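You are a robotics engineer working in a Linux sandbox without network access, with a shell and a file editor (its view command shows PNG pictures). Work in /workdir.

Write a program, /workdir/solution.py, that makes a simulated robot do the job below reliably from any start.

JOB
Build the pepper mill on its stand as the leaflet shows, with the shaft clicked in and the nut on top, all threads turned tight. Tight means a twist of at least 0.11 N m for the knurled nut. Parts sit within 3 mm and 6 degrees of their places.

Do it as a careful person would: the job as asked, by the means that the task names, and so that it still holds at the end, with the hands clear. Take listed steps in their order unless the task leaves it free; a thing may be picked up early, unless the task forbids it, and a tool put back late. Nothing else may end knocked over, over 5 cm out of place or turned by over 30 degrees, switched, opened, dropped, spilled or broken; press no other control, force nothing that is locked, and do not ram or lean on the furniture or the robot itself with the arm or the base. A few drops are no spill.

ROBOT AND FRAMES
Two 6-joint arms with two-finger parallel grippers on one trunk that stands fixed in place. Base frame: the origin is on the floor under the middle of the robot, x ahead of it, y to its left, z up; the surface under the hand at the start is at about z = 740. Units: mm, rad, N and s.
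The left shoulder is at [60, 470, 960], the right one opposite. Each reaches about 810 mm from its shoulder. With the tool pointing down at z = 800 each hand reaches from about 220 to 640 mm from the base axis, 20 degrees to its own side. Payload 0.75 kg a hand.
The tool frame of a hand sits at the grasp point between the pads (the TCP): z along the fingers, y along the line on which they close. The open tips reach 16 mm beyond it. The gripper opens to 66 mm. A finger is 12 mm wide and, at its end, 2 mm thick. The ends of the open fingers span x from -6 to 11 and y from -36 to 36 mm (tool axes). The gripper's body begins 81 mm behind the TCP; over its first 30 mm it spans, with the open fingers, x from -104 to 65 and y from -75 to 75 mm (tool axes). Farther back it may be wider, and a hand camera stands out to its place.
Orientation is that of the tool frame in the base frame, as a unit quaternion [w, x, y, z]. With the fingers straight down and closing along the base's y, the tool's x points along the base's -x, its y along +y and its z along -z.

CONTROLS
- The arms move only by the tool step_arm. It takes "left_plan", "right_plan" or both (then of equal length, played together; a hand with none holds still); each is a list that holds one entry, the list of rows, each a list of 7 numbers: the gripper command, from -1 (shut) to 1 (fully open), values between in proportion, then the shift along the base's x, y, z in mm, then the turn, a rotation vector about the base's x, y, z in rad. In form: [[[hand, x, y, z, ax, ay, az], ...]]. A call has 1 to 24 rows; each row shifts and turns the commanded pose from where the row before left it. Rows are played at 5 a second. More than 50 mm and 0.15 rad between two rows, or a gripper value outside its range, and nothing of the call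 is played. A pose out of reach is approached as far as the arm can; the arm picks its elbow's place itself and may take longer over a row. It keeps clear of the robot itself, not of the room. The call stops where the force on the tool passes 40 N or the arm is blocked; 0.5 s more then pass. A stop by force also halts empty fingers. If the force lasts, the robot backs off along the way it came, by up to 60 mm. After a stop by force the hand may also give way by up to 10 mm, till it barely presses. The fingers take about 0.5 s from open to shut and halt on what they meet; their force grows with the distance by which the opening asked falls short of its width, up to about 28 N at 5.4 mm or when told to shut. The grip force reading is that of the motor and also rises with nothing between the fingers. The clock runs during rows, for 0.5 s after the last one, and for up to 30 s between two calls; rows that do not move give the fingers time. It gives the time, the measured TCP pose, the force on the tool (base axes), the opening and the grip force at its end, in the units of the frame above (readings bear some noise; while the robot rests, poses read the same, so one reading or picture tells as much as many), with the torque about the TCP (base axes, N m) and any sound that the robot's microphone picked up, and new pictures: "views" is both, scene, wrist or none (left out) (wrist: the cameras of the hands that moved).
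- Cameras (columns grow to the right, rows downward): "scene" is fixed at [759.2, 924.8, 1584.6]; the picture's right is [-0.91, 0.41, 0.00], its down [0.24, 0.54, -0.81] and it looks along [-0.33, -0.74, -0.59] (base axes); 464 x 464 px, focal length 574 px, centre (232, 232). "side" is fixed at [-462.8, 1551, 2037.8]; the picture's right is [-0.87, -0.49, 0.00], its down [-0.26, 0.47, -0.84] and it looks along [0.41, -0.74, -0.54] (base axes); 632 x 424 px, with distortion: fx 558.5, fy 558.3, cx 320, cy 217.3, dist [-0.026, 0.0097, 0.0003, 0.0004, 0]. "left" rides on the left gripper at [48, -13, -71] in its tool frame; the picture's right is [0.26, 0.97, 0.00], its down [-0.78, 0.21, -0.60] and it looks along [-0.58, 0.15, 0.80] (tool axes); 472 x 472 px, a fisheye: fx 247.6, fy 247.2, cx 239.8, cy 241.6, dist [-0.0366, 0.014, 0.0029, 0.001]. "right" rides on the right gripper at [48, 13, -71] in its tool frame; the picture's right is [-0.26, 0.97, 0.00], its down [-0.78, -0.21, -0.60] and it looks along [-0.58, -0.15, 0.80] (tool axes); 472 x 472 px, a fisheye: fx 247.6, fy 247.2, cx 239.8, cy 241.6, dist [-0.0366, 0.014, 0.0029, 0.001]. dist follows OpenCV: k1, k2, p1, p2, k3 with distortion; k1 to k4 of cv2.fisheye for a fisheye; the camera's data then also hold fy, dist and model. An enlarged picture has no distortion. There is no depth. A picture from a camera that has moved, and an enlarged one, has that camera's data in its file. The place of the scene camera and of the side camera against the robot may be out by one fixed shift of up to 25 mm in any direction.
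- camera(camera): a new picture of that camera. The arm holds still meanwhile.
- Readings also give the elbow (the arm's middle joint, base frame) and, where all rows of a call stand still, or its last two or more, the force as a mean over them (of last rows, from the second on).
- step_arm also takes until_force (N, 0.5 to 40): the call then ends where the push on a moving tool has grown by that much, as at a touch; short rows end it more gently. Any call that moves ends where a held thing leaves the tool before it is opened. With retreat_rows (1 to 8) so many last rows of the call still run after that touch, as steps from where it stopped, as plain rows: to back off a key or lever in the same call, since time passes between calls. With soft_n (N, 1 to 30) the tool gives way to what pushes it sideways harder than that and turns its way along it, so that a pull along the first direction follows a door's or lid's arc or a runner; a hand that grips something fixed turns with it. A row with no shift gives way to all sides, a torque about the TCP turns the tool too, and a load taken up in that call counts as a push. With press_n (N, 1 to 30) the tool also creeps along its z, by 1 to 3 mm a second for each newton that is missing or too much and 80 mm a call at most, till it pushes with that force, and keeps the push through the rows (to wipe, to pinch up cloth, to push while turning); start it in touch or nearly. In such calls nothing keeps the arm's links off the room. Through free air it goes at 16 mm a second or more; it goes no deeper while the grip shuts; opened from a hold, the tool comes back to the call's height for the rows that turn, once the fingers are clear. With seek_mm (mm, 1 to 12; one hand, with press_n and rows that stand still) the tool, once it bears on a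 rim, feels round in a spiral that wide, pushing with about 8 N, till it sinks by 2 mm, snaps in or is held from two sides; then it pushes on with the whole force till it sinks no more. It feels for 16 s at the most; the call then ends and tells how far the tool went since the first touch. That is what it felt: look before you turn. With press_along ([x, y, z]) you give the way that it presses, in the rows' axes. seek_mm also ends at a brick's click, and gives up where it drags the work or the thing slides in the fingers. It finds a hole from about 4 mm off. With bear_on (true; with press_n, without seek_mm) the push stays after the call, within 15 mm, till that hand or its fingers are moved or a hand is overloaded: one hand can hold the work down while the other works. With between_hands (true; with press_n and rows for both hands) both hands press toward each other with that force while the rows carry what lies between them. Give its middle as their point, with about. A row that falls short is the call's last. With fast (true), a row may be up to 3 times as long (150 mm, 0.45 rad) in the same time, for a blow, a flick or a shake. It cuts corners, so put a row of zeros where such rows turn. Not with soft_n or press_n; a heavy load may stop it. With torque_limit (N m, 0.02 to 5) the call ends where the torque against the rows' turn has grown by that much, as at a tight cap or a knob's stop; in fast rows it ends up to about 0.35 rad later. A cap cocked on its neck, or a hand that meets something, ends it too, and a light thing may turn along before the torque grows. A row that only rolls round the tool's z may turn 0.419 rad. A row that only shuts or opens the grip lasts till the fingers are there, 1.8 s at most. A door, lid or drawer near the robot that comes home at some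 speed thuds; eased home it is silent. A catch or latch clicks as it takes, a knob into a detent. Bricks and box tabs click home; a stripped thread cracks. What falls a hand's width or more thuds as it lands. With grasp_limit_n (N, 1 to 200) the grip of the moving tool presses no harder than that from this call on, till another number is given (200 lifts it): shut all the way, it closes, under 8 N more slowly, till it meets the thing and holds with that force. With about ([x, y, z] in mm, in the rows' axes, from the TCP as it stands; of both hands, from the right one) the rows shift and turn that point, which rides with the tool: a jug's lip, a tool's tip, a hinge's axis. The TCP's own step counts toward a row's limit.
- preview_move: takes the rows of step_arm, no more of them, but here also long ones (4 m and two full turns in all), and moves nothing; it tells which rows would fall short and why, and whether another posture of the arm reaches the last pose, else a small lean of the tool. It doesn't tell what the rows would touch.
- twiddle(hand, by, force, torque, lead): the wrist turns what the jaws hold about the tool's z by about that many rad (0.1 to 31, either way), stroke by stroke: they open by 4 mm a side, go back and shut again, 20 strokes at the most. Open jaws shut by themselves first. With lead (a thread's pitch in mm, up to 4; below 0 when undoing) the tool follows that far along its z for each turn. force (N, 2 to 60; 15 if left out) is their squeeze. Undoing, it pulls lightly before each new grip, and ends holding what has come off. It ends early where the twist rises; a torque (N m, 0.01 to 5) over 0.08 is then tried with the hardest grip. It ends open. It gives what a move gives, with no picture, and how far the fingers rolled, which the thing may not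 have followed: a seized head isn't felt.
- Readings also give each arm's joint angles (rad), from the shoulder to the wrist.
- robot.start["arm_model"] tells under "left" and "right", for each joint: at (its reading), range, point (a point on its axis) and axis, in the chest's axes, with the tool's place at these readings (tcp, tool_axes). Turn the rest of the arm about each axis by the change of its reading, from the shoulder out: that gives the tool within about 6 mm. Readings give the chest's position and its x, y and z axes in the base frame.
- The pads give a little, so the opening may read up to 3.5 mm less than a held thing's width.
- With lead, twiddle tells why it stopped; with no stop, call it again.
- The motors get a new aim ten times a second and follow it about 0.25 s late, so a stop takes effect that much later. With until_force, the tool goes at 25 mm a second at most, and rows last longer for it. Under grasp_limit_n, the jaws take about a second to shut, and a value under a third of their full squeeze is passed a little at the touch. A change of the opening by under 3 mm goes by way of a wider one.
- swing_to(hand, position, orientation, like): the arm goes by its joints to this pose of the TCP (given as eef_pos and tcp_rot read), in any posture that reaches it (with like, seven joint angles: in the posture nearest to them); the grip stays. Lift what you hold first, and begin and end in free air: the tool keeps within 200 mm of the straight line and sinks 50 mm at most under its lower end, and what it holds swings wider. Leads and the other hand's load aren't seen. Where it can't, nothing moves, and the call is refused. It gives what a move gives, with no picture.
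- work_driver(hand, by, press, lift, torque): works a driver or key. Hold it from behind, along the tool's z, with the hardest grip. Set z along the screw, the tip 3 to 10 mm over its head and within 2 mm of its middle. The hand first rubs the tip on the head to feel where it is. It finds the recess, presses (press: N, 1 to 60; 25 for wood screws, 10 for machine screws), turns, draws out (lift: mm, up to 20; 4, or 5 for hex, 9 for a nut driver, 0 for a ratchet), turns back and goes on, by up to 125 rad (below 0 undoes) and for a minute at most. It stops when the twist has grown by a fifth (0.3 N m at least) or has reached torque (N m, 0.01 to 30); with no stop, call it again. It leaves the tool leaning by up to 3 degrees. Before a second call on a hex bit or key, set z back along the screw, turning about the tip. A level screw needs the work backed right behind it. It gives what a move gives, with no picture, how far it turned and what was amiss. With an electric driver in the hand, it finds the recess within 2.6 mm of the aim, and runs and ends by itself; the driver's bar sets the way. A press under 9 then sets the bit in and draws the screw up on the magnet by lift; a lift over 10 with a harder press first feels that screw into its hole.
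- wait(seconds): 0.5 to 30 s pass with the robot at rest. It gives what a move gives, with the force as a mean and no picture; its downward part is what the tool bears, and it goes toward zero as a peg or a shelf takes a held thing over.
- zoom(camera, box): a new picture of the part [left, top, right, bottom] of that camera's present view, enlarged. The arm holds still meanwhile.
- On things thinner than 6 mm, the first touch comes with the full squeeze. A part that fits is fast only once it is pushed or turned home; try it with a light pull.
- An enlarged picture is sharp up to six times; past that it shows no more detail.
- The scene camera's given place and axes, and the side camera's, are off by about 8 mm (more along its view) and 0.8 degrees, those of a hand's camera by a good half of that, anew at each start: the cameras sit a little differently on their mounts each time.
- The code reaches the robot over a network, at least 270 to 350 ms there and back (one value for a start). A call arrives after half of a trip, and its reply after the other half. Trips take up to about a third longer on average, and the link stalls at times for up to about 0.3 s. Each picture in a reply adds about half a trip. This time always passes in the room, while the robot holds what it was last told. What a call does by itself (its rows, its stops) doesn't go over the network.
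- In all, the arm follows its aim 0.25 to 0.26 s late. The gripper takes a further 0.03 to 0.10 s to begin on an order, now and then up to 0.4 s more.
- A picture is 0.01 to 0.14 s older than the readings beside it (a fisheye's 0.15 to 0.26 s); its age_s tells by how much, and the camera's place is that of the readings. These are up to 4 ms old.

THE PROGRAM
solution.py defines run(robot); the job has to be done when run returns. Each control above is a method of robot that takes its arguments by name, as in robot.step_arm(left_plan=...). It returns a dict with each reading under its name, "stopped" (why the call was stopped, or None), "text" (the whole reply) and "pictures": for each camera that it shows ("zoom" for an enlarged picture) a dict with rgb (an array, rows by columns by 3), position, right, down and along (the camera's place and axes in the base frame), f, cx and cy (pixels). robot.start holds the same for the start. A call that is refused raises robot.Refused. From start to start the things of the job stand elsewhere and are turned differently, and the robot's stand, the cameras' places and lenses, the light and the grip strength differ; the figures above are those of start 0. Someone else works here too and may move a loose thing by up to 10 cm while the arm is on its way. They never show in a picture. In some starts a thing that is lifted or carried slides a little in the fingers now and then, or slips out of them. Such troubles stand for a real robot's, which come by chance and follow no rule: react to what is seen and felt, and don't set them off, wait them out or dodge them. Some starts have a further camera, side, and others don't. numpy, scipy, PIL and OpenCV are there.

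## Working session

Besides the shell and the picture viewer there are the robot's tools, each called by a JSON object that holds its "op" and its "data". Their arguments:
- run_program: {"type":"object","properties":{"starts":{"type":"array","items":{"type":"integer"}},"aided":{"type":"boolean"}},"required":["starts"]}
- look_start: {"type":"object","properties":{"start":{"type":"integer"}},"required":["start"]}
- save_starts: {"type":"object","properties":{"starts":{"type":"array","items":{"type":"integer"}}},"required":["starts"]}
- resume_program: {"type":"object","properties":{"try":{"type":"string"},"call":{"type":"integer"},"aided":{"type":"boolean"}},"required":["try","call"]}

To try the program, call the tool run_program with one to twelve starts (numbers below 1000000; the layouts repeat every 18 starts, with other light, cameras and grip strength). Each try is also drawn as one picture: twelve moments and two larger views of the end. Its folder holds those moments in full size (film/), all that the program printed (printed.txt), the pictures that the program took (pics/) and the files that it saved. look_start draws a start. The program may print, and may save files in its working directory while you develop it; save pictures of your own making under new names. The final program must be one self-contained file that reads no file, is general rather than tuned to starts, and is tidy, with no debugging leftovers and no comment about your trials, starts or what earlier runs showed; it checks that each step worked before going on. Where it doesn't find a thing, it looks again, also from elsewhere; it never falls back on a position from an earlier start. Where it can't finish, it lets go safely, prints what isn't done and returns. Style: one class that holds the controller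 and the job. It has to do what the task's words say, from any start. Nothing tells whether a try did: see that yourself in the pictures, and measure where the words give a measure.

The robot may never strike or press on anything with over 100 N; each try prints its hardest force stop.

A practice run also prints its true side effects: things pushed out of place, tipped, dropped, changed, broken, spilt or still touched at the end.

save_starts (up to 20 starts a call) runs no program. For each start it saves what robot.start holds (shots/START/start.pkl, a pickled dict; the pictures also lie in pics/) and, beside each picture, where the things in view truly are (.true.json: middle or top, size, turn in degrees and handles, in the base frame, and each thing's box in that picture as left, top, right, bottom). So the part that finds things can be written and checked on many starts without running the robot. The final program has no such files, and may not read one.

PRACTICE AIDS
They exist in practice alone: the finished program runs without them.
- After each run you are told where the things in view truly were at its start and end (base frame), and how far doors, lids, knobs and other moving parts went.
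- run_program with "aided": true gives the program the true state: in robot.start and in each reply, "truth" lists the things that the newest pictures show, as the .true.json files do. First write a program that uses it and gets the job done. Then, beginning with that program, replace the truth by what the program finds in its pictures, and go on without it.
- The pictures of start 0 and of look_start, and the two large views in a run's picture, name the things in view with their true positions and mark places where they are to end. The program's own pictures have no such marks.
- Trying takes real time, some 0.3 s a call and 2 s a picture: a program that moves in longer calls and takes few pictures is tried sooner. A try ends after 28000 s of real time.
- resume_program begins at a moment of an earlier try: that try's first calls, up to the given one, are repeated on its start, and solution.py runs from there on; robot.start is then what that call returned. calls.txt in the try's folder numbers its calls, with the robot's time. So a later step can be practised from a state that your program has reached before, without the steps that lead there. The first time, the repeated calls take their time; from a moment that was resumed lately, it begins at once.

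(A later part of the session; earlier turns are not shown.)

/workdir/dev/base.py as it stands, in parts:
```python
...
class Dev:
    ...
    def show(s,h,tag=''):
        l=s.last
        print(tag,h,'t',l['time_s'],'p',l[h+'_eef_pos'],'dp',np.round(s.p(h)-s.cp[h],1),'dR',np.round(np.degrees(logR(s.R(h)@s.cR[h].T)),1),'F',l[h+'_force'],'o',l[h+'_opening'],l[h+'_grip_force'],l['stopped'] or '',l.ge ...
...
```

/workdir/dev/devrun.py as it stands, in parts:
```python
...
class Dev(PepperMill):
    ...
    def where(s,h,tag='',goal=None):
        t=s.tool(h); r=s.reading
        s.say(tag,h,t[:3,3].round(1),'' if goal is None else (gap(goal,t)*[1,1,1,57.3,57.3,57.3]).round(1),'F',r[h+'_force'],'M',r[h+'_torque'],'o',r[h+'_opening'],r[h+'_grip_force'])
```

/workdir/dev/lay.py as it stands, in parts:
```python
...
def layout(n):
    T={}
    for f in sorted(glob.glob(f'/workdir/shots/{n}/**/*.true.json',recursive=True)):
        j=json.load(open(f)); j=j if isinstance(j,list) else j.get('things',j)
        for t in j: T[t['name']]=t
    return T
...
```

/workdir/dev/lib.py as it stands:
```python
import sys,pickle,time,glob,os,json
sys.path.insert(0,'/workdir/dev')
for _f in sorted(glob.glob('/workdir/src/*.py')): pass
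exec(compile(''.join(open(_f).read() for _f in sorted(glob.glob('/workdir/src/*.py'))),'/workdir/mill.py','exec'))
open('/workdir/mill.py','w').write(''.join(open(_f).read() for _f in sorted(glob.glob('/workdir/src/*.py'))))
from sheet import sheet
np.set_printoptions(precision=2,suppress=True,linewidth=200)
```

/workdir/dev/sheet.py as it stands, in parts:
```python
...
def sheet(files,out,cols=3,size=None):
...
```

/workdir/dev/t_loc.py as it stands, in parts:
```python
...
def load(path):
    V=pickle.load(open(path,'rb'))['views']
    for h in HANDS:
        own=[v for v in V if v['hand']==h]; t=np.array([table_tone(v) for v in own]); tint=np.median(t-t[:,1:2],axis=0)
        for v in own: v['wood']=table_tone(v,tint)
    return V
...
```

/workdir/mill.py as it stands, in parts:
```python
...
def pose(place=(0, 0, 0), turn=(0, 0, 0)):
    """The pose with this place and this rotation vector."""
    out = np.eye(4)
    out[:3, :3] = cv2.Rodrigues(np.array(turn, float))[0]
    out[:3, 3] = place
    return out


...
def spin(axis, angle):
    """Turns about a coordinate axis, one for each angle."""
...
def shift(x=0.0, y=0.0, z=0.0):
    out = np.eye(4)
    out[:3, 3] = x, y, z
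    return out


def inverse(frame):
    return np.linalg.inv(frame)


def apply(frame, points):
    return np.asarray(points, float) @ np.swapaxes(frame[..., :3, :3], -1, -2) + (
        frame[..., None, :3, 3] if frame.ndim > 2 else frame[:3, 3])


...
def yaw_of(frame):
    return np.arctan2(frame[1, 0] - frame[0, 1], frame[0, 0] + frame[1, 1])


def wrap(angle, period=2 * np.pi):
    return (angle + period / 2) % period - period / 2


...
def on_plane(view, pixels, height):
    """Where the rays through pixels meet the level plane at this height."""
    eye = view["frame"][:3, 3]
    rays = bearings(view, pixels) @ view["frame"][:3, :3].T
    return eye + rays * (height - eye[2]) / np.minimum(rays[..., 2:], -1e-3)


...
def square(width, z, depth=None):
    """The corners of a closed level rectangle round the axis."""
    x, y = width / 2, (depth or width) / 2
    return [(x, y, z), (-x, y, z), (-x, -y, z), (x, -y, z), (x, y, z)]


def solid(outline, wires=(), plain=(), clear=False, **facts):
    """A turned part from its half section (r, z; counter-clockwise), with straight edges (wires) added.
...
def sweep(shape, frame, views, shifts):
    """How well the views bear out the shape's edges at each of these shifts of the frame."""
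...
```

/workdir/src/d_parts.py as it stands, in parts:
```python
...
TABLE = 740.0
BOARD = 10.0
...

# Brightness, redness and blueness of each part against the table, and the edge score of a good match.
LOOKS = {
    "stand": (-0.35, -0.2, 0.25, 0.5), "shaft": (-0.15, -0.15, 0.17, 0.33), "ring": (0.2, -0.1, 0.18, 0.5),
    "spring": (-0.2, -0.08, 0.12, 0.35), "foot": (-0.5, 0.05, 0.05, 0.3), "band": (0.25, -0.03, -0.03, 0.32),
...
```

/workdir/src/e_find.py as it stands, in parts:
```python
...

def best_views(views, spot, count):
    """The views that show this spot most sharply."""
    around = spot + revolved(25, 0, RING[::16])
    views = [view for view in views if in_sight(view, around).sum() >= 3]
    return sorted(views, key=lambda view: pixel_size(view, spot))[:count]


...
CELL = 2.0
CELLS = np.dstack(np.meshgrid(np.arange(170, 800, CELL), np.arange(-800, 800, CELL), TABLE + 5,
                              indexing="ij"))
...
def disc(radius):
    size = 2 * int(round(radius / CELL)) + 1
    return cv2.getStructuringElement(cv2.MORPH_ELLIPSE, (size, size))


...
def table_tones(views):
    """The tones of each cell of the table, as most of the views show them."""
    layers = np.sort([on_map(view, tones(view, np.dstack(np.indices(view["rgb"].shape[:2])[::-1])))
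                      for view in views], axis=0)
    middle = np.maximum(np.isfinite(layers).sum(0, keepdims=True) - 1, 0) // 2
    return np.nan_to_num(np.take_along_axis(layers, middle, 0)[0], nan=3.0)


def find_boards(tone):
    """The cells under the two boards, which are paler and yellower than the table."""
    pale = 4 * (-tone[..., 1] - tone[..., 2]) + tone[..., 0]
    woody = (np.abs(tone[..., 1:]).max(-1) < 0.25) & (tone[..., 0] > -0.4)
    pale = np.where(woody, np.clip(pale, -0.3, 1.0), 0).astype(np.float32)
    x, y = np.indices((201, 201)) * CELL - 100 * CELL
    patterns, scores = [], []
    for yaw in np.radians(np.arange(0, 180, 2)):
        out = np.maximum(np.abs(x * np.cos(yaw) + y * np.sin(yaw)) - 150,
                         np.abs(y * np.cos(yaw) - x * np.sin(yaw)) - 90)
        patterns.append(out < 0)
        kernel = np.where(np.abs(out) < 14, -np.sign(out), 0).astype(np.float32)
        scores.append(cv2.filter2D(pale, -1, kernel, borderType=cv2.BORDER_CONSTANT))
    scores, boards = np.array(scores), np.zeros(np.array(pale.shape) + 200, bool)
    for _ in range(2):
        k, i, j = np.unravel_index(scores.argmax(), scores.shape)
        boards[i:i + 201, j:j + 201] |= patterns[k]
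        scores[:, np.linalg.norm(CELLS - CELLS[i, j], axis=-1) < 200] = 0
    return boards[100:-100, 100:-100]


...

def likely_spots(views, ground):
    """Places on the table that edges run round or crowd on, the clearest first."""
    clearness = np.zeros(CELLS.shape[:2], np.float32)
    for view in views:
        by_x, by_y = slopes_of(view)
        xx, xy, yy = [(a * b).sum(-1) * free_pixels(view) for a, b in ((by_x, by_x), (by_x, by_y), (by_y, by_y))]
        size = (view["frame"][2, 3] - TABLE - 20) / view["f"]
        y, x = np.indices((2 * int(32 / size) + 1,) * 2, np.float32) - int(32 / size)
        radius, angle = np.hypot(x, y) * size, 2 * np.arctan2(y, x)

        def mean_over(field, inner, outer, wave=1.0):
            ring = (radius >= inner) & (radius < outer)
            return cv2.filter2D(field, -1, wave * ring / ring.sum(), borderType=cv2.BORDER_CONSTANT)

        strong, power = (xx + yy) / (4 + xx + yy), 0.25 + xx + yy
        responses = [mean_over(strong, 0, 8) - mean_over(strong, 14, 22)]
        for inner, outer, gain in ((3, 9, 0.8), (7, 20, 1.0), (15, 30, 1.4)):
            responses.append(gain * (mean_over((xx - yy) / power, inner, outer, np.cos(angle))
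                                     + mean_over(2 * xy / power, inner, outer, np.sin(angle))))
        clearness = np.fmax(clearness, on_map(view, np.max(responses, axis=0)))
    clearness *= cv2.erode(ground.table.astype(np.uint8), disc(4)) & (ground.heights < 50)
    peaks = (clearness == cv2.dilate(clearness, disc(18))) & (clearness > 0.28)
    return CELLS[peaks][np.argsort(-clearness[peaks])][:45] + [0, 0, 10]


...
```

```bash
cd /workdir; cat dev/t_loc.py dev/t_id.py dev/prof.py dev/sheet.py dev/lay.py; python3 dev/lay.py
```

```text
from prof import *
TN={'stand':'mill stand','shaft':'mill shaft','ring':'grinding ring','spring':'mill spring','foot':'mill foot','band':'mill band','waist':'mill waist','window':'mill window','shoulder':'mill shoulder','bush':'guide bush','plate':'drive plate','head':'mill head','nut':'knurled nut'}
def load(path):
    V=pickle.load(open(path,'rb'))['views']
    for h in HANDS:
        own=[v for v in V if v['hand']==h]; t=np.array([table_tone(v) for v in own]); tint=np.median(t-t[:,1:2],axis=0)
        for v in own: v['wood']=table_tone(v,tint)
    return V
if __name__=='__main__':
  res={}
  for st in sys.argv[1:]:
    V=load(f'runs/013_start{st}/log.pkl'); T=V[-1]['truth']
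    for n,tn in TN.items():
        c=np.array(T[tn]['centre']); spot=c.copy()
        if n=='shaft': spot={'5':[480,-460,760],'7':[355,-125,760]}.get(st,[c[0],c[1],760]); spot=np.array(spot,float)
        vs=best_views(V,spot,3); t=time.process_time()
        r=[locate(n,spot+[5,-6,0],vs,fr,18) for fr in resting_poses(n)]; s,F=max(r,key=lambda x:x[0])
        res.setdefault(n,[]).append('%s: %s e%s t%d/%d c%s %.1fs'%(st,'/'.join('%.2f'%x[0] for x in r),(apply(F,[0,0,SHAPES[n].height/2])-c).round().astype(int),lean_of(F),T[tn]['tilt'],colour_of(SHAPES[n],F,vs).round(1),time.process_time()-t))
  for n in res: print(n); print('   '+'\n   '.join(res[n]))
from t_loc import *
for st in sys.argv[2:]:
    V=load(f'runs/{sys.argv[1]}_start{st}/log.pkl')[:34]; t=time.process_time(); g=table_map(V); sp=list(likely_spots(V[22:],g))+g.middles; T=V[-1]['truth']; o=[]
    M=identify(list(SHAPES),sp,V,{})
    for n,tn in TN.items():
        c=np.array(T[tn]['centre']); m=M[n]
        d=[np.linalg.norm((apply(F,[0,0,SHAPES[n].height/2])-c)[:2]) for s,F in m]
        other=[s for (s,F),e in zip(m,d) if e>15]
        o.append('%s %s%s'%(n[:4],'NONE' if not m else ('%.2f'%m[0][0] if d[0]<15 else 'WRONG%.2f/%d(%s)'%(m[0][0],d[0],[round(s,2) for (s,F),e in zip(m,d) if e<15][:1])),'(%.2f)'%other[0] if other else ''))
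    print(st,len(sp),'%.0fs'%(time.process_time()-t),' '.join(o),flush=True)
import sys; sys.path.insert(0,'/workdir/dev')
from lib import *
def draw(v,shape,frame,k=1,color=(0,255,0),im=None):
    if im is None: im=cv2.resize((255*(v['rgb']/255.)**.75).astype(np.uint8),None,fx=k,fy=k,interpolation=cv2.INTER_CUBIC)
    P,px,n=visible_edges(shape,frame,v)
    for p in (px+.5)*k-.5: cv2.circle(im,tuple(np.round(p*8).astype(int).tolist()),7,color,-1,cv2.LINE_AA,3)
    return im
G={
'foot':[16.7,0,27.5,0,28,4,28.1,14,28.2,25,27.4,32,25.7,35,23.5,36,20.3,36,20.3,40,19.3,41,16.7,41],
'band':[16.5,5,21,5,21,0,25,0,26.8,3,27.5,7,26.8,11,25,14,20.5,14,20.5,18.2,19.7,19,16.5,19],
'waist':[16.5,5,21,5,21,0,26.5,0,24.3,10,23.3,22.5,24.3,35,26.5,45,20.5,45,20.5,49.2,19.7,50,16.5,50],
'window':[16.5,5,21,5,21,0,27,0,27,24,20.5,24,20.5,29,16.5,29],
'shoulder':[16.5,5,21,5,21,0,26.5,0,27.7,5,28,10,27,18,25,25,23,29,21.5,30,16.5,30],
'head':[4,5,14,5,14,0,21,0,25.5,7,27.7,14,28,20,26.3,28,22.5,35,17,41,10,44.7,4,46],
'bush':[4,0,16.2,0,16.2,9,19.5,9,19.5,15.5,19,16,4,16],
'plate':[3,0,13,0,13,3,6.5,3,6.5,12,3,12],
'nut':[2.5,0,11,0,11,12,9,15.5,5,17.3,0,18,0,10,2.5,10],
'ring':[9,0,15,0,16,1,16,13,15,14,10,14,9,13],
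'spring':[4.4,0,6,0,6,22,4.4,22],
}
IDX={'foot':[0,1,2,3],'shoulder':[4,5,6,7,8],'window':[9,10,11,12,13],'head':[14],'waist':[19,20,21,22],'nut':[23,24,25,26],'band':[28,29,31],'plate':[36,37,38],'bush':[39,40,41],'spring':[49,50,51,52],'ring':[53,54,55,56]}
def mk(n,o): return solid(o,clear=n=='window',plain=(5,) if n=='plate' else ())
def small(v,k):
    w=dict(v); w.pop('slopes',0); w.pop('maps',0); w['rgb']=cv2.resize(v['rgb'],None,fx=1/k,fy=1/k,interpolation=cv2.INTER_AREA)
    for key in('f','fy','cx','cy'):
        if key in w: w[key]=v[key]/k
    return w
def start(n,sh,views):
    c=np.array(views[0]['truth'][views[0]['name']]['centre']); best=(-1,)
    g=np.arange(-12,12.1,1); S=np.array([(x,y,z) for x in g for y in g for z in(-2,0,2)])
    sv=[small(v,4) for v in views]
    for t,a in [(0,0)]+([(19,a) for a in range(0,360,20)] if n=='waist' else []):
        F=pose(c,np.radians(t)*np.array([np.cos(np.radians(a)),np.sin(np.radians(a)),0]))@shift(z=-sh.height/2)
        s=sweep(sh,F,sv,S)
        if s.max()>best[0]: best=(s.max(),shift(*S[s.argmax()])@F)
    return best[1],c
if __name__=='__main__':
    V=pickle.load(open('runs/012_start9/log.pkl','rb'))['views']; out=[]; R={}
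    for n in sys.argv[1:]:
        views=[V[i] for i in IDX[n]]; o=np.reshape(G[n],(-1,2)).astype(float); sh=mk(n,o)
        F,c=start(n,sh,views); t=time.time(); F,s=fit(sh,F,views); print(n,'%.2f'%s,apply(F,[0,0,sh.height/2])-c,'lean %.1f'%lean_of(F),'%.2fs'%(time.time()-t))
        Fs=[F]*len(views)
        for rnd,reach in enumerate((.6,.4,.3,.25)):
            F0=F
            Fs=[fit(sh,f,[v],lambda p:gap(F0,p)/[.4,.4,.4,.006,.006,1],(.6,.4,.3))[0] for f,v in zip(Fs,views)]
            def score(o):
                sh=mk(n,o); tot=[]
                for f,v in zip(Fs,views):
                    P,px,nn=visible_edges(sh,f,v); tot.append(edge_pull(v,px,nn,reach/pixel_size(v,P.mean(0)))[1])
                return np.concatenate(tot).mean()
            cur=score(o); o0=np.reshape(G[n],(-1,2))
            for col in(0,1):
                for val in np.unique(o0[:,col]):
                    if val==0: continue
                    m=o0[:,col]==val; base=o.copy()
                    for dlt in np.array([-2,-1,-.4,.4,1,2])*reach:
                        o2=base.copy(); o2[m,col]+=dlt; s=score(o2)
                        if s>cur+.002: cur,o=s,o2
            sh=mk(n,o); F,s=fit(sh,F,views)
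        print('  ->%.2f %.2f'%(s,cur),apply(F,[0,0,sh.height/2])-c,'lean %.1f'%lean_of(F),[round(x,1) for x in o.ravel().tolist()]); R[n]=o
        out+=[draw(views[i],sh,Fs[i]) for i in(0,-1)]
    sheet(out,'v/a.png',4,472)
import sys,glob
from PIL import Image,ImageDraw
def sheet(files,out,cols=3,size=None):
    ims=[Image.open(f).convert('RGB') if isinstance(f,str) else Image.fromarray(f) for f in files]
    w=size or max(i.width for i in ims); 
    im=Image.new('RGB',(w*cols,w*((len(ims)+cols-1)//cols)))
    for k,i in enumerate(ims):
        sc=w/max(i.size); i=i.resize((int(i.width*sc),int(i.height*sc)),Image.LANCZOS)
        if isinstance(files[k],str): ImageDraw.Draw(i).text((3,3),files[k].split('/')[-1],fill=(255,255,0))
        im.paste(i,((k%cols)*w,(k//cols)*w))
    im.save(out)
if __name__=='__main__':
    cols=int(sys.argv[1]); size=int(sys.argv[2])
    sheet(sys.argv[3:],'/workdir/v/a.png',cols,size or None)
import json,glob,sys,numpy as np
def layout(n):
    T={}
    for f in sorted(glob.glob(f'/workdir/shots/{n}/**/*.true.json',recursive=True)):
        j=json.load(open(f)); j=j if isinstance(j,list) else j.get('things',j)
        for t in j: T[t['name']]=t
    return T
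if __name__=='__main__':
  for n in range(18):
    T=layout(n); c=T['mill stand']['centre']
    d=[np.hypot(c[0]-60,c[1]-s*470) for s in(1,-1)]
    print(n,'stand',c[:2],'d L/R %.0f %.0f'%tuple(d),'|',' '.join('%s(%d,%d%s)'%(k.split()[-1][:4],*t['centre'][:2],'' if t['tilt']<2 else ',t%d'%t['tilt']) for k,t in T.items() if 'tilt' in t and k.split()[-1] in('shaft','ring','spring','foot','band','waist','window','shoulder','bush','plate','head','nut')))
0 stand [557.0, -150.0] d L/R 795 591 | ring(462,-639) spri(388,-18) foot(568,283,t13) band(322,145) wais(460,26) wind(353,288,t18) shou(589,14) bush(325,-235) plat(493,-422) head(308,-79) shaf(554,-305) nut(390,-253)
1 stand [379.0, -143.0] d L/R 691 457 | ring(319,-363,t39) spri(262,-175) foot(367,237) band(343,-21) wais(516,-133) wind(450,366,t18) shou(531,106,t16) bush(429,-393) plat(453,-285) head(558,246,t16) shaf(310,-464) nut(266,-358)
2 stand [520.0, -49.0] d L/R 694 624 | ring(357,-31) spri(529,-185) foot(564,73) band(375,149,t15) wais(323,248) wind(491,388) shou(318,388) bush(398,-159) plat(618,-338) head(467,170) shaf(422,-556) nut(523,-227)
3 stand [510.0, 46.0] d L/R 618 685 | ring(372,19) spri(460,-447) foot(591,309) band(497,549) wais(313,132) wind(308,440) shou(491,173) bush(384,-407) plat(296,-243) head(410,252) shaf(329,-125) nut(534,-83)
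4 stand [505.0, 27.0] d L/R 628 667 | ring(587,-222) spri(562,-403) foot(530,523,t16) band(310,152) wais(308,448) wind(595,434) shou(384,457) bush(367,-303) plat(508,-103) head(556,307,t22) shaf(586,-110) nut(469,-429)
5 stand [552.0, 4.0] d L/R 678 683 | ring(503,-308) spri(414,-404) foot(592,325) band(529,506) wais(332,85) wind(464,342) shou(323,342) bush(315,-131) plat(286,-208) head(320,247) shaf(483,-544,t96) nut(428,-162)
6 stand [582.0, -17.0] d L/R 714 691 | ring(587,-392) spri(500,-539) foot(493,304) band(314,369) wais(494,394) wind(330,186) shou(312,-3) bush(326,-505) plat(485,-310) head(587,308) shaf(498,-201) nut(308,-150)
7 stand [448.0, 75.0] d L/R 554 669 | ring(360,-72) spri(647,-283) foot(441,593) band(458,378) wais(557,240,t14) wind(633,549) shou(535,324) bush(637,-69) plat(589,-265) head(636,115) shaf(271,-139,t108) nut(628,-363)
8 stand [359.0, -121.0] d L/R 662 460 | ring(559,-496) spri(265,-334) foot(523,293,t17) band(535,-12) wais(273,89) wind(342,281) shou(427,297) bush(460,-263,t31) plat(424,-374) head(505,173) shaf(387,-558) nut(539,-329,t180)
9 stand [356.0, -65.0] d L/R 611 502 | ring(317,-310) spri(427,-538) foot(501,439) band(306,141) wais(389,98,t19) wind(594,165) shou(589,299) bush(563,-151) plat(465,-201) head(593,56) shaf(587,-365) nut(392,30)
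10 stand [363.0, 36.0] d L/R 529 590 | ring(484,-244) spri(326,-331) foot(559,448,t17) band(470,497) wais(521,-29) wind(320,303) shou(382,551) bush(579,-209) plat(320,-383) head(341,396,t13) shaf(327,-205) nut(402,151)
11 stand [439.0, 19.0] d L/R 589 619 | ring(562,-156) spri(570,-394,t90) foot(396,491) band(602,300,t13) wais(594,-58) wind(597,408,t13) shou(319,215) bush(454,-489) plat(487,-256) head(319,374) shaf(479,-140) nut(405,-287)
12 stand [553.0, 77.0] d L/R 630 736 | ring(350,-31) spri(435,-22) foot(591,226) band(432,392) wais(344,110) wind(585,392) shou(465,251,t20) bush(494,-284) plat(300,-297) head(320,442) shaf(556,-404) nut(362,-253)
13 stand [581.0, -103.0] d L/R 774 637 | ring(390,-404) spri(317,-354) foot(365,232) band(316,-3) wais(596,297) wind(594,178,t17) shou(352,-156) bush(325,-539) plat(341,-235) head(469,225) shaf(592,-531) nut(587,-378,t180)
14 stand [371.0, 41.0] d L/R 530 598 | ring(407,-401) spri(585,-379) foot(496,362) band(314,267) wais(437,165) wind(587,442) shou(586,270) bush(544,-157,t31) plat(459,-398) head(439,278) shaf(313,-209) nut(432,-131)
15 stand [464.0, 58.0] d L/R 577 665 | ring(304,-453) spri(405,-112) foot(567,421,t13) band(343,329,t13) wais(573,221) wind(471,498) shou(325,-84) bush(288,-211) plat(350,-195) head(310,206) shaf(426,-321) nut(399,-216)
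16 stand [368.0, 14.0] d L/R 550 574 | ring(327,-141) spri(401,-143) foot(580,216) band(597,61) wais(593,-75) wind(488,400) shou(444,251) bush(572,-522) plat(513,-296,t42) head(324,233) shaf(316,-482) nut(439,-242)
17 stand [471.0, 14.0] d L/R 614 635 | ring(567,-453) spri(519,-267) foot(390,506) band(314,13) wais(540,140,t13) wind(330,341) shou(392,235) bush(324,-414) plat(576,-214) head(522,269) shaf(334,-148) nut(460,108)
```

View /workdir/start0/pics/000_scene.png

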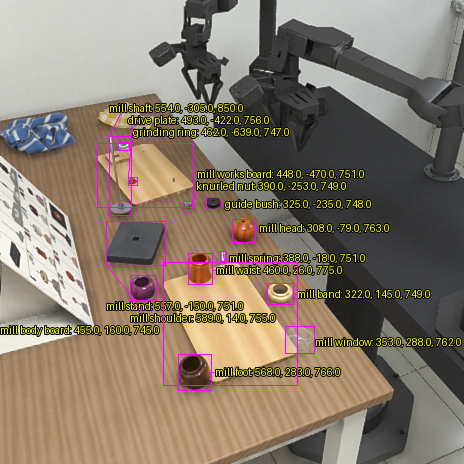

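```bash
cd /workdir; cat > dev/show.py <<'E'
from lib import *
# show.py run idx... : sheet of views
V=pickle.load(open(f'runs/{sys.argv[1]}/log.pkl','rb'))['views']
cols=int(sys.argv[2]); size=int(sys.argv[3])
idx=[]
for a in sys.argv[4:]:
    idx+=list(range(*map(int,a.split(':')))) if ':' in a else [int(a)]
ims=[]
for i in idx:
    im=np.ascontiguousarray(V[i]['rgb']); im=cv2.putText(im.copy(),str(i),(4,18),0,.6,(255,255,0),1); ims.append(im)
sheet(ims,'v/a.png',cols,size)
E
rm -f v/a.png; python3 dev/show.py 013_start9 4 380 22:34; cat shots/9/*/*scene.true.json 2>/dev/null | head -c 3000 || ls shots/9
```

```text
{"time_s": 0.0, "things": [{"name": "mill stand", "centre": [356.0, -65.0, 751.0], "size": [140.0, 110.0, 22.0], "yaw": -178.0, "tilt": 0, "foot_top_z": [740.0, 762.0], "box": [170, 209, 237, 262]}, {"name": "grinding ring", "centre": [317.0, -310.0, 747.0], "size": [32.0, 32.0, 14.0], "yaw": 126.0, "tilt": 0, "foot_top_z": [740.0, 754.0], "box": [128, 299, 143, 314]}, {"name": "mill spring", "centre": [427.0, -538.0, 751.0], "size": [12.0, 12.0, 22.0], "yaw": 179.0, "tilt": 0, "foot_top_z": [740.0, 762.0], "box": [110, 421, 118, 431]}, {"name": "mill foot", "centre": [501.0, 439.0, 760.0], "size": [56.0, 56.0, 41.0], "yaw": -165.0, "tilt": 0, "foot_top_z": [740.0, 781.0], "box": [314, 125, 334, 144]}, {"name": "mill band", "centre": [306.0, 141.0, 749.0], "size": [55.0, 55.0, 19.0], "yaw": 5.0, "tilt": 0, "foot_top_z": [740.0, 759.0], "box": [214, 170, 233, 186]}, {"name": "mill waist", "centre": [389.0, 98.0, 772.0], "size": [53.0, 53.0, 50.0], "yaw": 144.0, "tilt": 19, "foot_top_z": [736.0, 808.0], "box": [233, 180, 254, 204]}, {"name": "mill window", "centre": [594.0, 165.0, 754.0], "size": [54.0, 54.0, 29.0], "yaw": 160.0, "tilt": 0, "foot_top_z": [740.0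, 769.0], "box": [312, 196, 333, 215]}, {"name": "mill shoulder", "centre": [589.0, 299.0, 755.0], "size": [56.0, 56.0, 30.0], "yaw": 78.0, "tilt": 0, "foot_top_z": [740.0, 770.0], "box": [326, 164, 347, 183]}, {"name": "guide bush", "centre": [563.0, -151.0, 748.0], "size": [39.0, 39.0, 16.0], "yaw": -64.0, "tilt": 0, "foot_top_z": [740.0, 756.0], "box": [255, 286, 273, 302]}, {"name": "drive plate", "centre": [465.0, -201.0, 756.0], "size": [26.0, 26.0, 12.0], "yaw": 174.0, "tilt": 0, "foot_top_z": [750.0, 762.0], "box": [210, 288, 222, 299]}, {"name": "mill head", "centre": [593.0, 56.0, 763.0], "size": [56.0, 56.0, 46.0], "yaw": -134.0, "tilt": 0, "foot_top_z": [740.0, 785.0], "box": [297, 221, 320, 245]}, {"name": "mill shaft", "centre": [587.0, -365.0, 850.0], "size": [52.0, 52.0, 220.0], "yaw": -128.0, "tilt": 0, "foot_top_z": [740.0, 960.0], "box": [218, 339, 244, 396]}, {"name": "knurled nut", "centre": [392.0, 30.0, 749.0], "size": [22.0, 22.0, 18.0], "yaw": -152.0, "tilt": 0, "foot_top_z": [740.0, 758.0], "box": [229, 210, 237, 219]}, {"name": "mill body board", "centre": [455.0, 260.0, 745.0], "size": [300.0, 180.0, 10.0], "yaw": -90.0, "tilt": 0, "foot_top_z": [740.0, 750.0], "box": [239, 130, 333, 215]}, {"name": "mill works board", "centre": [430.0, -347.0, 751.0], "size": [300.0, 180.0, 22.0], "yaw": -92.0, "tilt": 0, "foot_top_z": [740.0, 762.0], "box": [93, 273, 237, 428]}]}
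```

View /workdir/v/a.png

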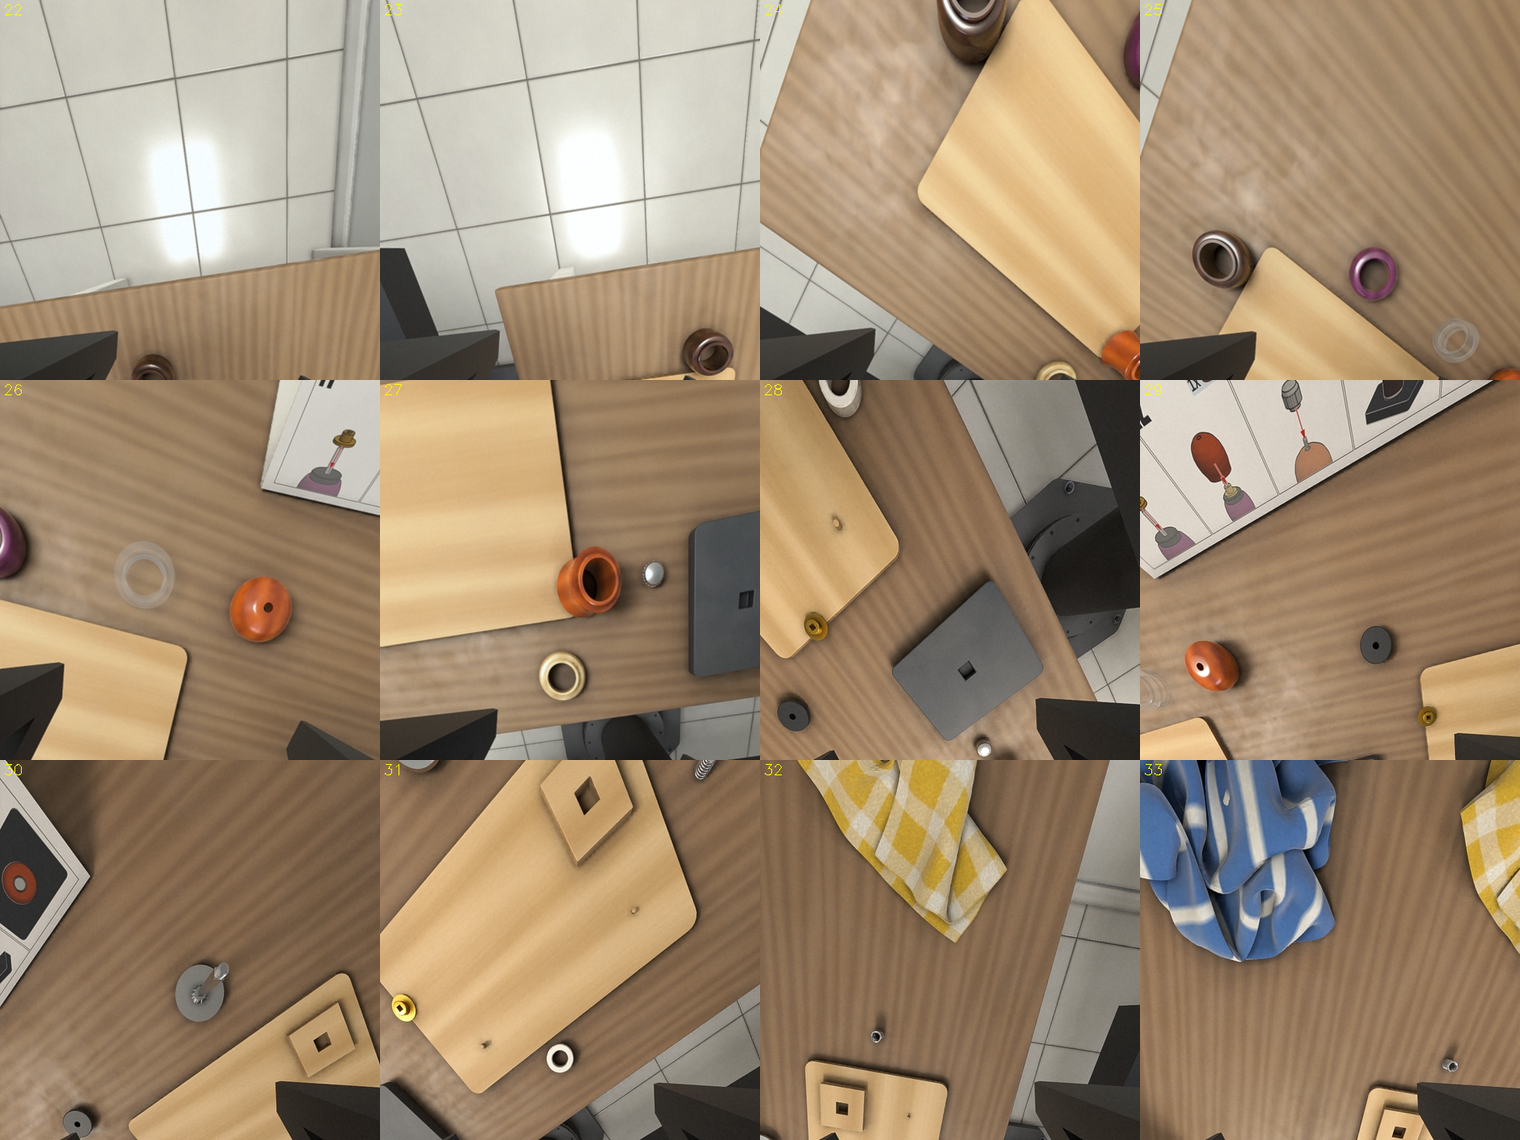

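```bash
cd /workdir; cat > dev/t_b.py <<'E'
from lib import *
from lay import layout
V=pickle.load(open('runs/013_start9/log.pkl','rb'))['views']; v=V[31]; k=472/380
T=v['truth']['mill works board']; B=pose(T['centre'],[0,0,np.radians(T['yaw'])]); print(v['rgb'].shape)
k=v['rgb'].shape[0]/380
for p,h in [((586-380,797-760),762),((578-380,860-760),762),((633-380,808-760),762),((541-380,790-760),762),((634-380,910-760),755),((486-380,1044-760),755),((479-380,1093-760),750),((698-380,915-760),750)]:
    print(apply(inverse(B),on_plane(v,np.array(p)*k,h)))
for n in range(18):
    T=layout(n); b=T['mill works board']; B=pose(b['centre'],[0,0,np.radians(b['yaw'])]); o=[]
    for nm,t in T.items():
        if 'board' in nm or 'tilt' not in t: continue
        p=apply(inverse(B),t['centre'])
        if abs(p[0])<175 and abs(p[1])<115: o.append('%s(%d,%d,z%d)'%(nm.split()[-1],p[0],p[1],t['foot_top_z'][0]))
    b2=T['mill body board']
    print(n,'stand yaw',T['mill stand']['yaw'],T['mill stand']['centre'][2],'works',b['centre'][:2],b['yaw'],'body',b2['centre'][:2],b2['yaw'],*o)
E
python3 dev/t_b.py
```

```text
(472, 472, 3)
[102.06  43.6   11.  ]
[76.83 16.34 11.  ]
[130.47  15.61  11.  ]
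[74.22 68.41 11.  ]
[103.59 -41.94   4.  ]
[-92.88 -48.76   4.  ]
[-140.83  -87.08   -1.  ]
[153.78 -80.81  -1.  ]
0 stand yaw -121.0 751.0 works [448.0, -470.0] -83.0 body [455.0, 160.0] -90.0 ring(169,-6,z740) plate(-42,50,z750)
1 stand yaw 7.0 751.0 works [416.0, -424.0] -89.0 body [441.0, 203.0] -100.0 ring(-62,-95,z735) bush(-30,13,z750) plate(-138,39,z750) shaft(38,-106,z740)
2 stand yaw 11.0 751.0 works [455.0, -360.0] -90.0 body [482.0, 263.0] -91.0 spring(-174,74,z740) nut(-132,68,z750)
3 stand yaw 180.0 751.0 works [448.0, -262.0] -89.0 body [455.0, 360.0] -90.0 bush(143,-66,z750)
4 stand yaw -71.0 751.0 works [412.0, -265.0] -87.0 body [455.0, 360.0] -90.0 bush(35,-46,z750) plate(-156,104,z740) nut(166,48,z740)
5 stand yaw -12.0 751.0 works [455.0, -260.0] -90.0 body [469.0, 360.0] -88.0 ring(48,48,z750) spring(144,-41,z750) nut(-97,-27,z750)
6 stand yaw -94.0 751.0 works [459.0, -330.0] -90.0 body [455.0, 260.0] -90.0 plate(-19,26,z750) shaft(-128,39,z750)
7 stand yaw 26.0 751.0 works [505.0, -210.0] -90.0 body [505.0, 410.0] -90.0 plate(55,84,z750)
8 stand yaw -158.0 751.0 works [434.0, -431.0] -77.0 body [427.0, 202.0] -85.0 ring(91,107,z740) bush(-157,63,z733) plate(-57,3,z750) shaft(113,-74,z750)
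9 stand yaw -178.0 751.0 works [430.0, -347.0] -92.0 body [455.0, 260.0] -90.0 ring(-33,-114,z740) plate(-147,29,z750)
10 stand yaw -90.0 751.0 works [447.0, -238.0] -90.0 body [456.0, 356.0] -90.0 ring(6,37,z750)
11 stand yaw 119.0 751.0 works [464.0, -316.0] -87.0 body [489.0, 308.0] -88.0 ring(-154,106,z740) spring(83,101,z740) bush(172,-19,z740) plate(-58,26,z750) shaft(-174,24,z740) nut(-32,-57,z750)
12 stand yaw 88.0 751.0 works [450.0, -246.0] -87.0 body [455.0, 410.0] -90.0 bush(40,41,z750) shaft(163,97,z740) nut(2,-88,z750)
13 stand yaw 107.0 751.0 works [455.0, -460.0] -90.0 body [494.0, 202.0] -100.0 ring(-56,-65,z750)
14 stand yaw -157.0 751.0 works [446.0, -253.0] -90.0 body [455.0, 360.0] -90.0 ring(147,-39,z750) bush(-96,98,z734) plate(144,13,z750) nut(-122,-14,z750)Traceback (most recent call last):
  File "/workdir/dev/t_b.py", line 9, in <module>
    T=layout(n); b=T['mill works board']; B=pose(b['centre'],[0,0,np.radians(b['yaw'])]); o=[]
                   ~^^^^^^^^^^^^^^^^^^^^
KeyError: 'mill works board'
```

```bash
cd /workdir; python3 - <<'E'
import re
s=open('src/d_parts.py').read()
s=s.replace('''

# Brightness''','''BOARD_EDGES = solid([0, 0, 175, 0, 175, BOARD, 0, BOARD], [square(300, BOARD, 180)], (0, 1, 2), True)
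BLOCK_EDGES = solid([0, 0, 40, 0, 40, 12, 0, 12], [square(56, 12), square(15.2, 12)], (0, 1, 2), True)
# What stands on the works board: place, half width and height.
BOARD_FITTINGS = ((103, 43, 28, 12), (104, -42, 2, 12), (-94, -48, 3, 12))

# Brightness''',1)
open('src/d_parts.py','w').write(s)
s=open('src/e_find.py').read()
a=s.index('def find_boards'); b=s.index('def likely_spots')
s=s[:a]+'''def box(frame, half_x, half_y, radius, height):
    """An obstacle: an upright prism on a rectangle that is rounded out by the radius."""
    return inverse(frame), np.array([half_x, half_y]), radius, height


def distance_to(obstacle, points):
    back, half, radius, height = obstacle
    local = apply(back, points)
    beside = np.abs(local[..., :2]) - half
    beside = np.hypot(*np.moveaxis(np.maximum(beside, 0), -1, 0)) + np.minimum(beside.max(-1), 0) - radius
    return np.maximum(beside, np.abs(local[..., 2] - height / 2) - height / 2)


def find_boards(tone, views):
    """The frames of the two boards, which are paler and yellower than the table."""
    pale = 4 * (-tone[..., 1] - tone[..., 2]) + tone[..., 0]
    woody = (np.abs(tone[..., 1:]).max(-1) < 0.25) & (tone[..., 0] > -0.4)
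    pale = np.where(woody, np.clip(pale, -0.3, 1.0), 0).astype(np.float32)
    x, y = np.indices((201, 201)) * CELL - 100 * CELL
    yaws, scores, boards = np.radians(np.arange(0, 180, 2)), [], []
    for yaw in yaws:
        out = np.maximum(np.abs(x * np.cos(yaw) + y * np.sin(yaw)) - 150,
                         np.abs(y * np.cos(yaw) - x * np.sin(yaw)) - 90)
        kernel = np.where(np.abs(out) < 14, -np.sign(out), 0).astype(np.float32)
        scores.append(cv2.filter2D(pale, -1, kernel, borderType=cv2.BORDER_CONSTANT))
    scores = np.array(scores)
    for _ in range(2):
        k, i, j = np.unravel_index(scores.argmax(), scores.shape)
        scores[:, np.linalg.norm(CELLS - CELLS[i, j], axis=-1) < 200] = 0
        frame = shift(*CELLS[i, j, :2], TABLE) @ spin(2, yaws[k])
        boards.append(fit(BOARD_EDGES, frame, views, level_at(TABLE), (6, 5, 4, 3, 2, 1.5, 1))[0])
    return boards


def board_obstacles(boards, views):
    """Boxes for the boards and for the fittings of the one that shows the block."""
    nearby = np.array([(x, y, 0) for x in range(-4, 5) for y in range(-4, 5)])

    def shows_block(top):
        block = top @ shift(*BOARD_FITTINGS[0][:2])
        return sweep(BLOCK_EDGES, block, best_views(views, block[:3, 3], 2), nearby).max()

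    top = max((board @ shift(z=BOARD) @ spin(2, turn) for board in boards for turn in (0, np.pi)), key=shows_block)
    return ([box(board, 150, 90, 0, BOARD) for board in boards]
            + [box(top @ shift(x, y), half, half, 1, height) for x, y, half, height in BOARD_FITTINGS])


def table_map(views):
    """The table's cells, the boards, and the middles and heights of the large things on it."""
    tone = table_tones(views)
    wood = (np.abs(tone[..., 1:]).max(-1) < 0.14) & (tone[..., 0] > -0.7)
    broad = cv2.morphologyEx(wood.astype(np.uint8), cv2.MORPH_OPEN, disc(24))
    table = cv2.fillConvexPoly(np.zeros_like(broad), cv2.convexHull(cv2.findNonZero(broad)), 1)
    boards = board_obstacles(find_boards(tone, views), views)
    other = (~wood | (tone[..., 0] > 0.33)) & (cv2.erode(table, disc(6), borderValue=1) > 0)
    other = (other & (np.minimum(*(distance_to(board, CELLS) for board in boards[:2])) > 3)).astype(np.uint8)
    large = cv2.morphologyEx(cv2.morphologyEx(other, cv2.MORPH_CLOSE, disc(6)), cv2.MORPH_OPEN, disc(14))
    count, labels, facts, _ = cv2.connectedComponentsWithStats(large)
    heights, middles = np.zeros(table.shape, np.float32), []
    for n in range(1, count):
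        blob = labels == n
        if facts[n, cv2.CC_STAT_AREA] * CELL ** 2 > 6000:
            rise = 2.5 * CELL * ndimage.distance_transform_edt(blob) * blob[-12:].any()
            heights[blob] = np.minimum(45 + rise, 275)[blob]
            middles.append(CELLS[blob].mean(0))
    return SimpleNamespace(table=table > 0, boards=boards, heights=heights, middles=middles)


'''+s[b:]
s=s.replace('''def best_views''','''def level_at(height):
    """The prior for a thing that lies flat at this height."""
    return lambda frame: np.r_[(frame[2, 3] - height) / 1.5, frame[:2, 2] / 0.002]


def best_views''')
open('src/e_find.py','w').write(s)
E
cat > dev/t_map.py <<'E'
from t_loc import *
ims=[]
for st in sys.argv[2:]:
    V=load(f'runs/{sys.argv[1]}_start{st}/log.pkl')[:34]; t=time.process_time(); g=table_map(V); T=V[-1]['truth']
    o=[]
    for b in g.boards[:2]:
        F=inverse(b[0]); tt=min((T[k] for k in T if 'board' in k),key=lambda x:np.linalg.norm(x['centre']-F[:3,3]))
        o.append((F[:3,3]+[0,0,5 if 'body' in tt['name'] else 11]-tt['centre'],round(wrap(np.degrees(yaw_of(F))-tt['yaw'],180),1)))
    print(st,'%.1fs'%(time.process_time()-t),o,flush=True)
    tone=table_tones(V); im=np.clip(np.exp(np.stack([tone[...,0]+tone[...,1]+.25,tone[...,0],tone[...,0]+tone[...,2]-.3],-1))*120,0,255).astype(np.uint8)
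    for b in g.boards:
        P=CELLS.copy(); P[...,2]=inverse(b[0])[2,3]+b[3]/2; d=distance_to((b[0],b[1],b[2],b[3]),P); im[(d>0)&(d<2.2)]=(0,0,255)
    m=(g.heights>0).astype(np.uint8); im[cv2.dilate(m,np.ones((3,3)))>m]=(255,0,0)
    ims.append(im)
cv2.imwrite('v/a.png',np.hstack([np.vstack(ims[:len(ims)//2]),np.vstack(ims[len(ims)//2:])])[...,::-1])
E
rm -f v/a.png; python3 dev/t_map.py 013 0 1 5 7 8 9 11 16
```

```text
0 4.1s [(array([6.31, 2.88, 0.8 ]), np.float64(0.1)), (array([3.9 , 0.84, 0.25]), np.float64(0.3))]
1 3.6s [(array([-2.76,  0.53, -1.06]), np.float64(0.2)), (array([-1.56,  0.76, -3.44]), np.float64(0.1))]
5 3.7s [(array([5.7 , 1.72, 1.15]), np.float64(0.3)), (array([2.04, 2.13, 1.86]), np.float64(0.4))]
7 3.9s [(array([1.17, 4.71, 1.38]), np.float64(0.4)), (array([-4.74,  4.06,  1.02]), np.float64(0.6))]
8 3.9s [(array([ 4.61, -0.34, -0.41]), np.float64(-0.7)), (array([6.44, 1.2 , 0.15]), np.float64(-0.2))]
9 4.0s [(array([ 2.58, -2.09,  1.45]), np.float64(0.4)), (array([ 3.5 , -1.83,  0.89]), np.float64(-0.0))]
11 3.7s [(array([1.79, 1.33, 3.45]), np.float64(0.1)), (array([2.57, 0.46, 2.61]), np.float64(-0.5))]
16 3.6s [(array([ 0.15,  0.39, -1.17]), np.float64(-0.7)), (array([ 3.8 , -1.44, -0.9 ]), np.float64(-0.2))]
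```

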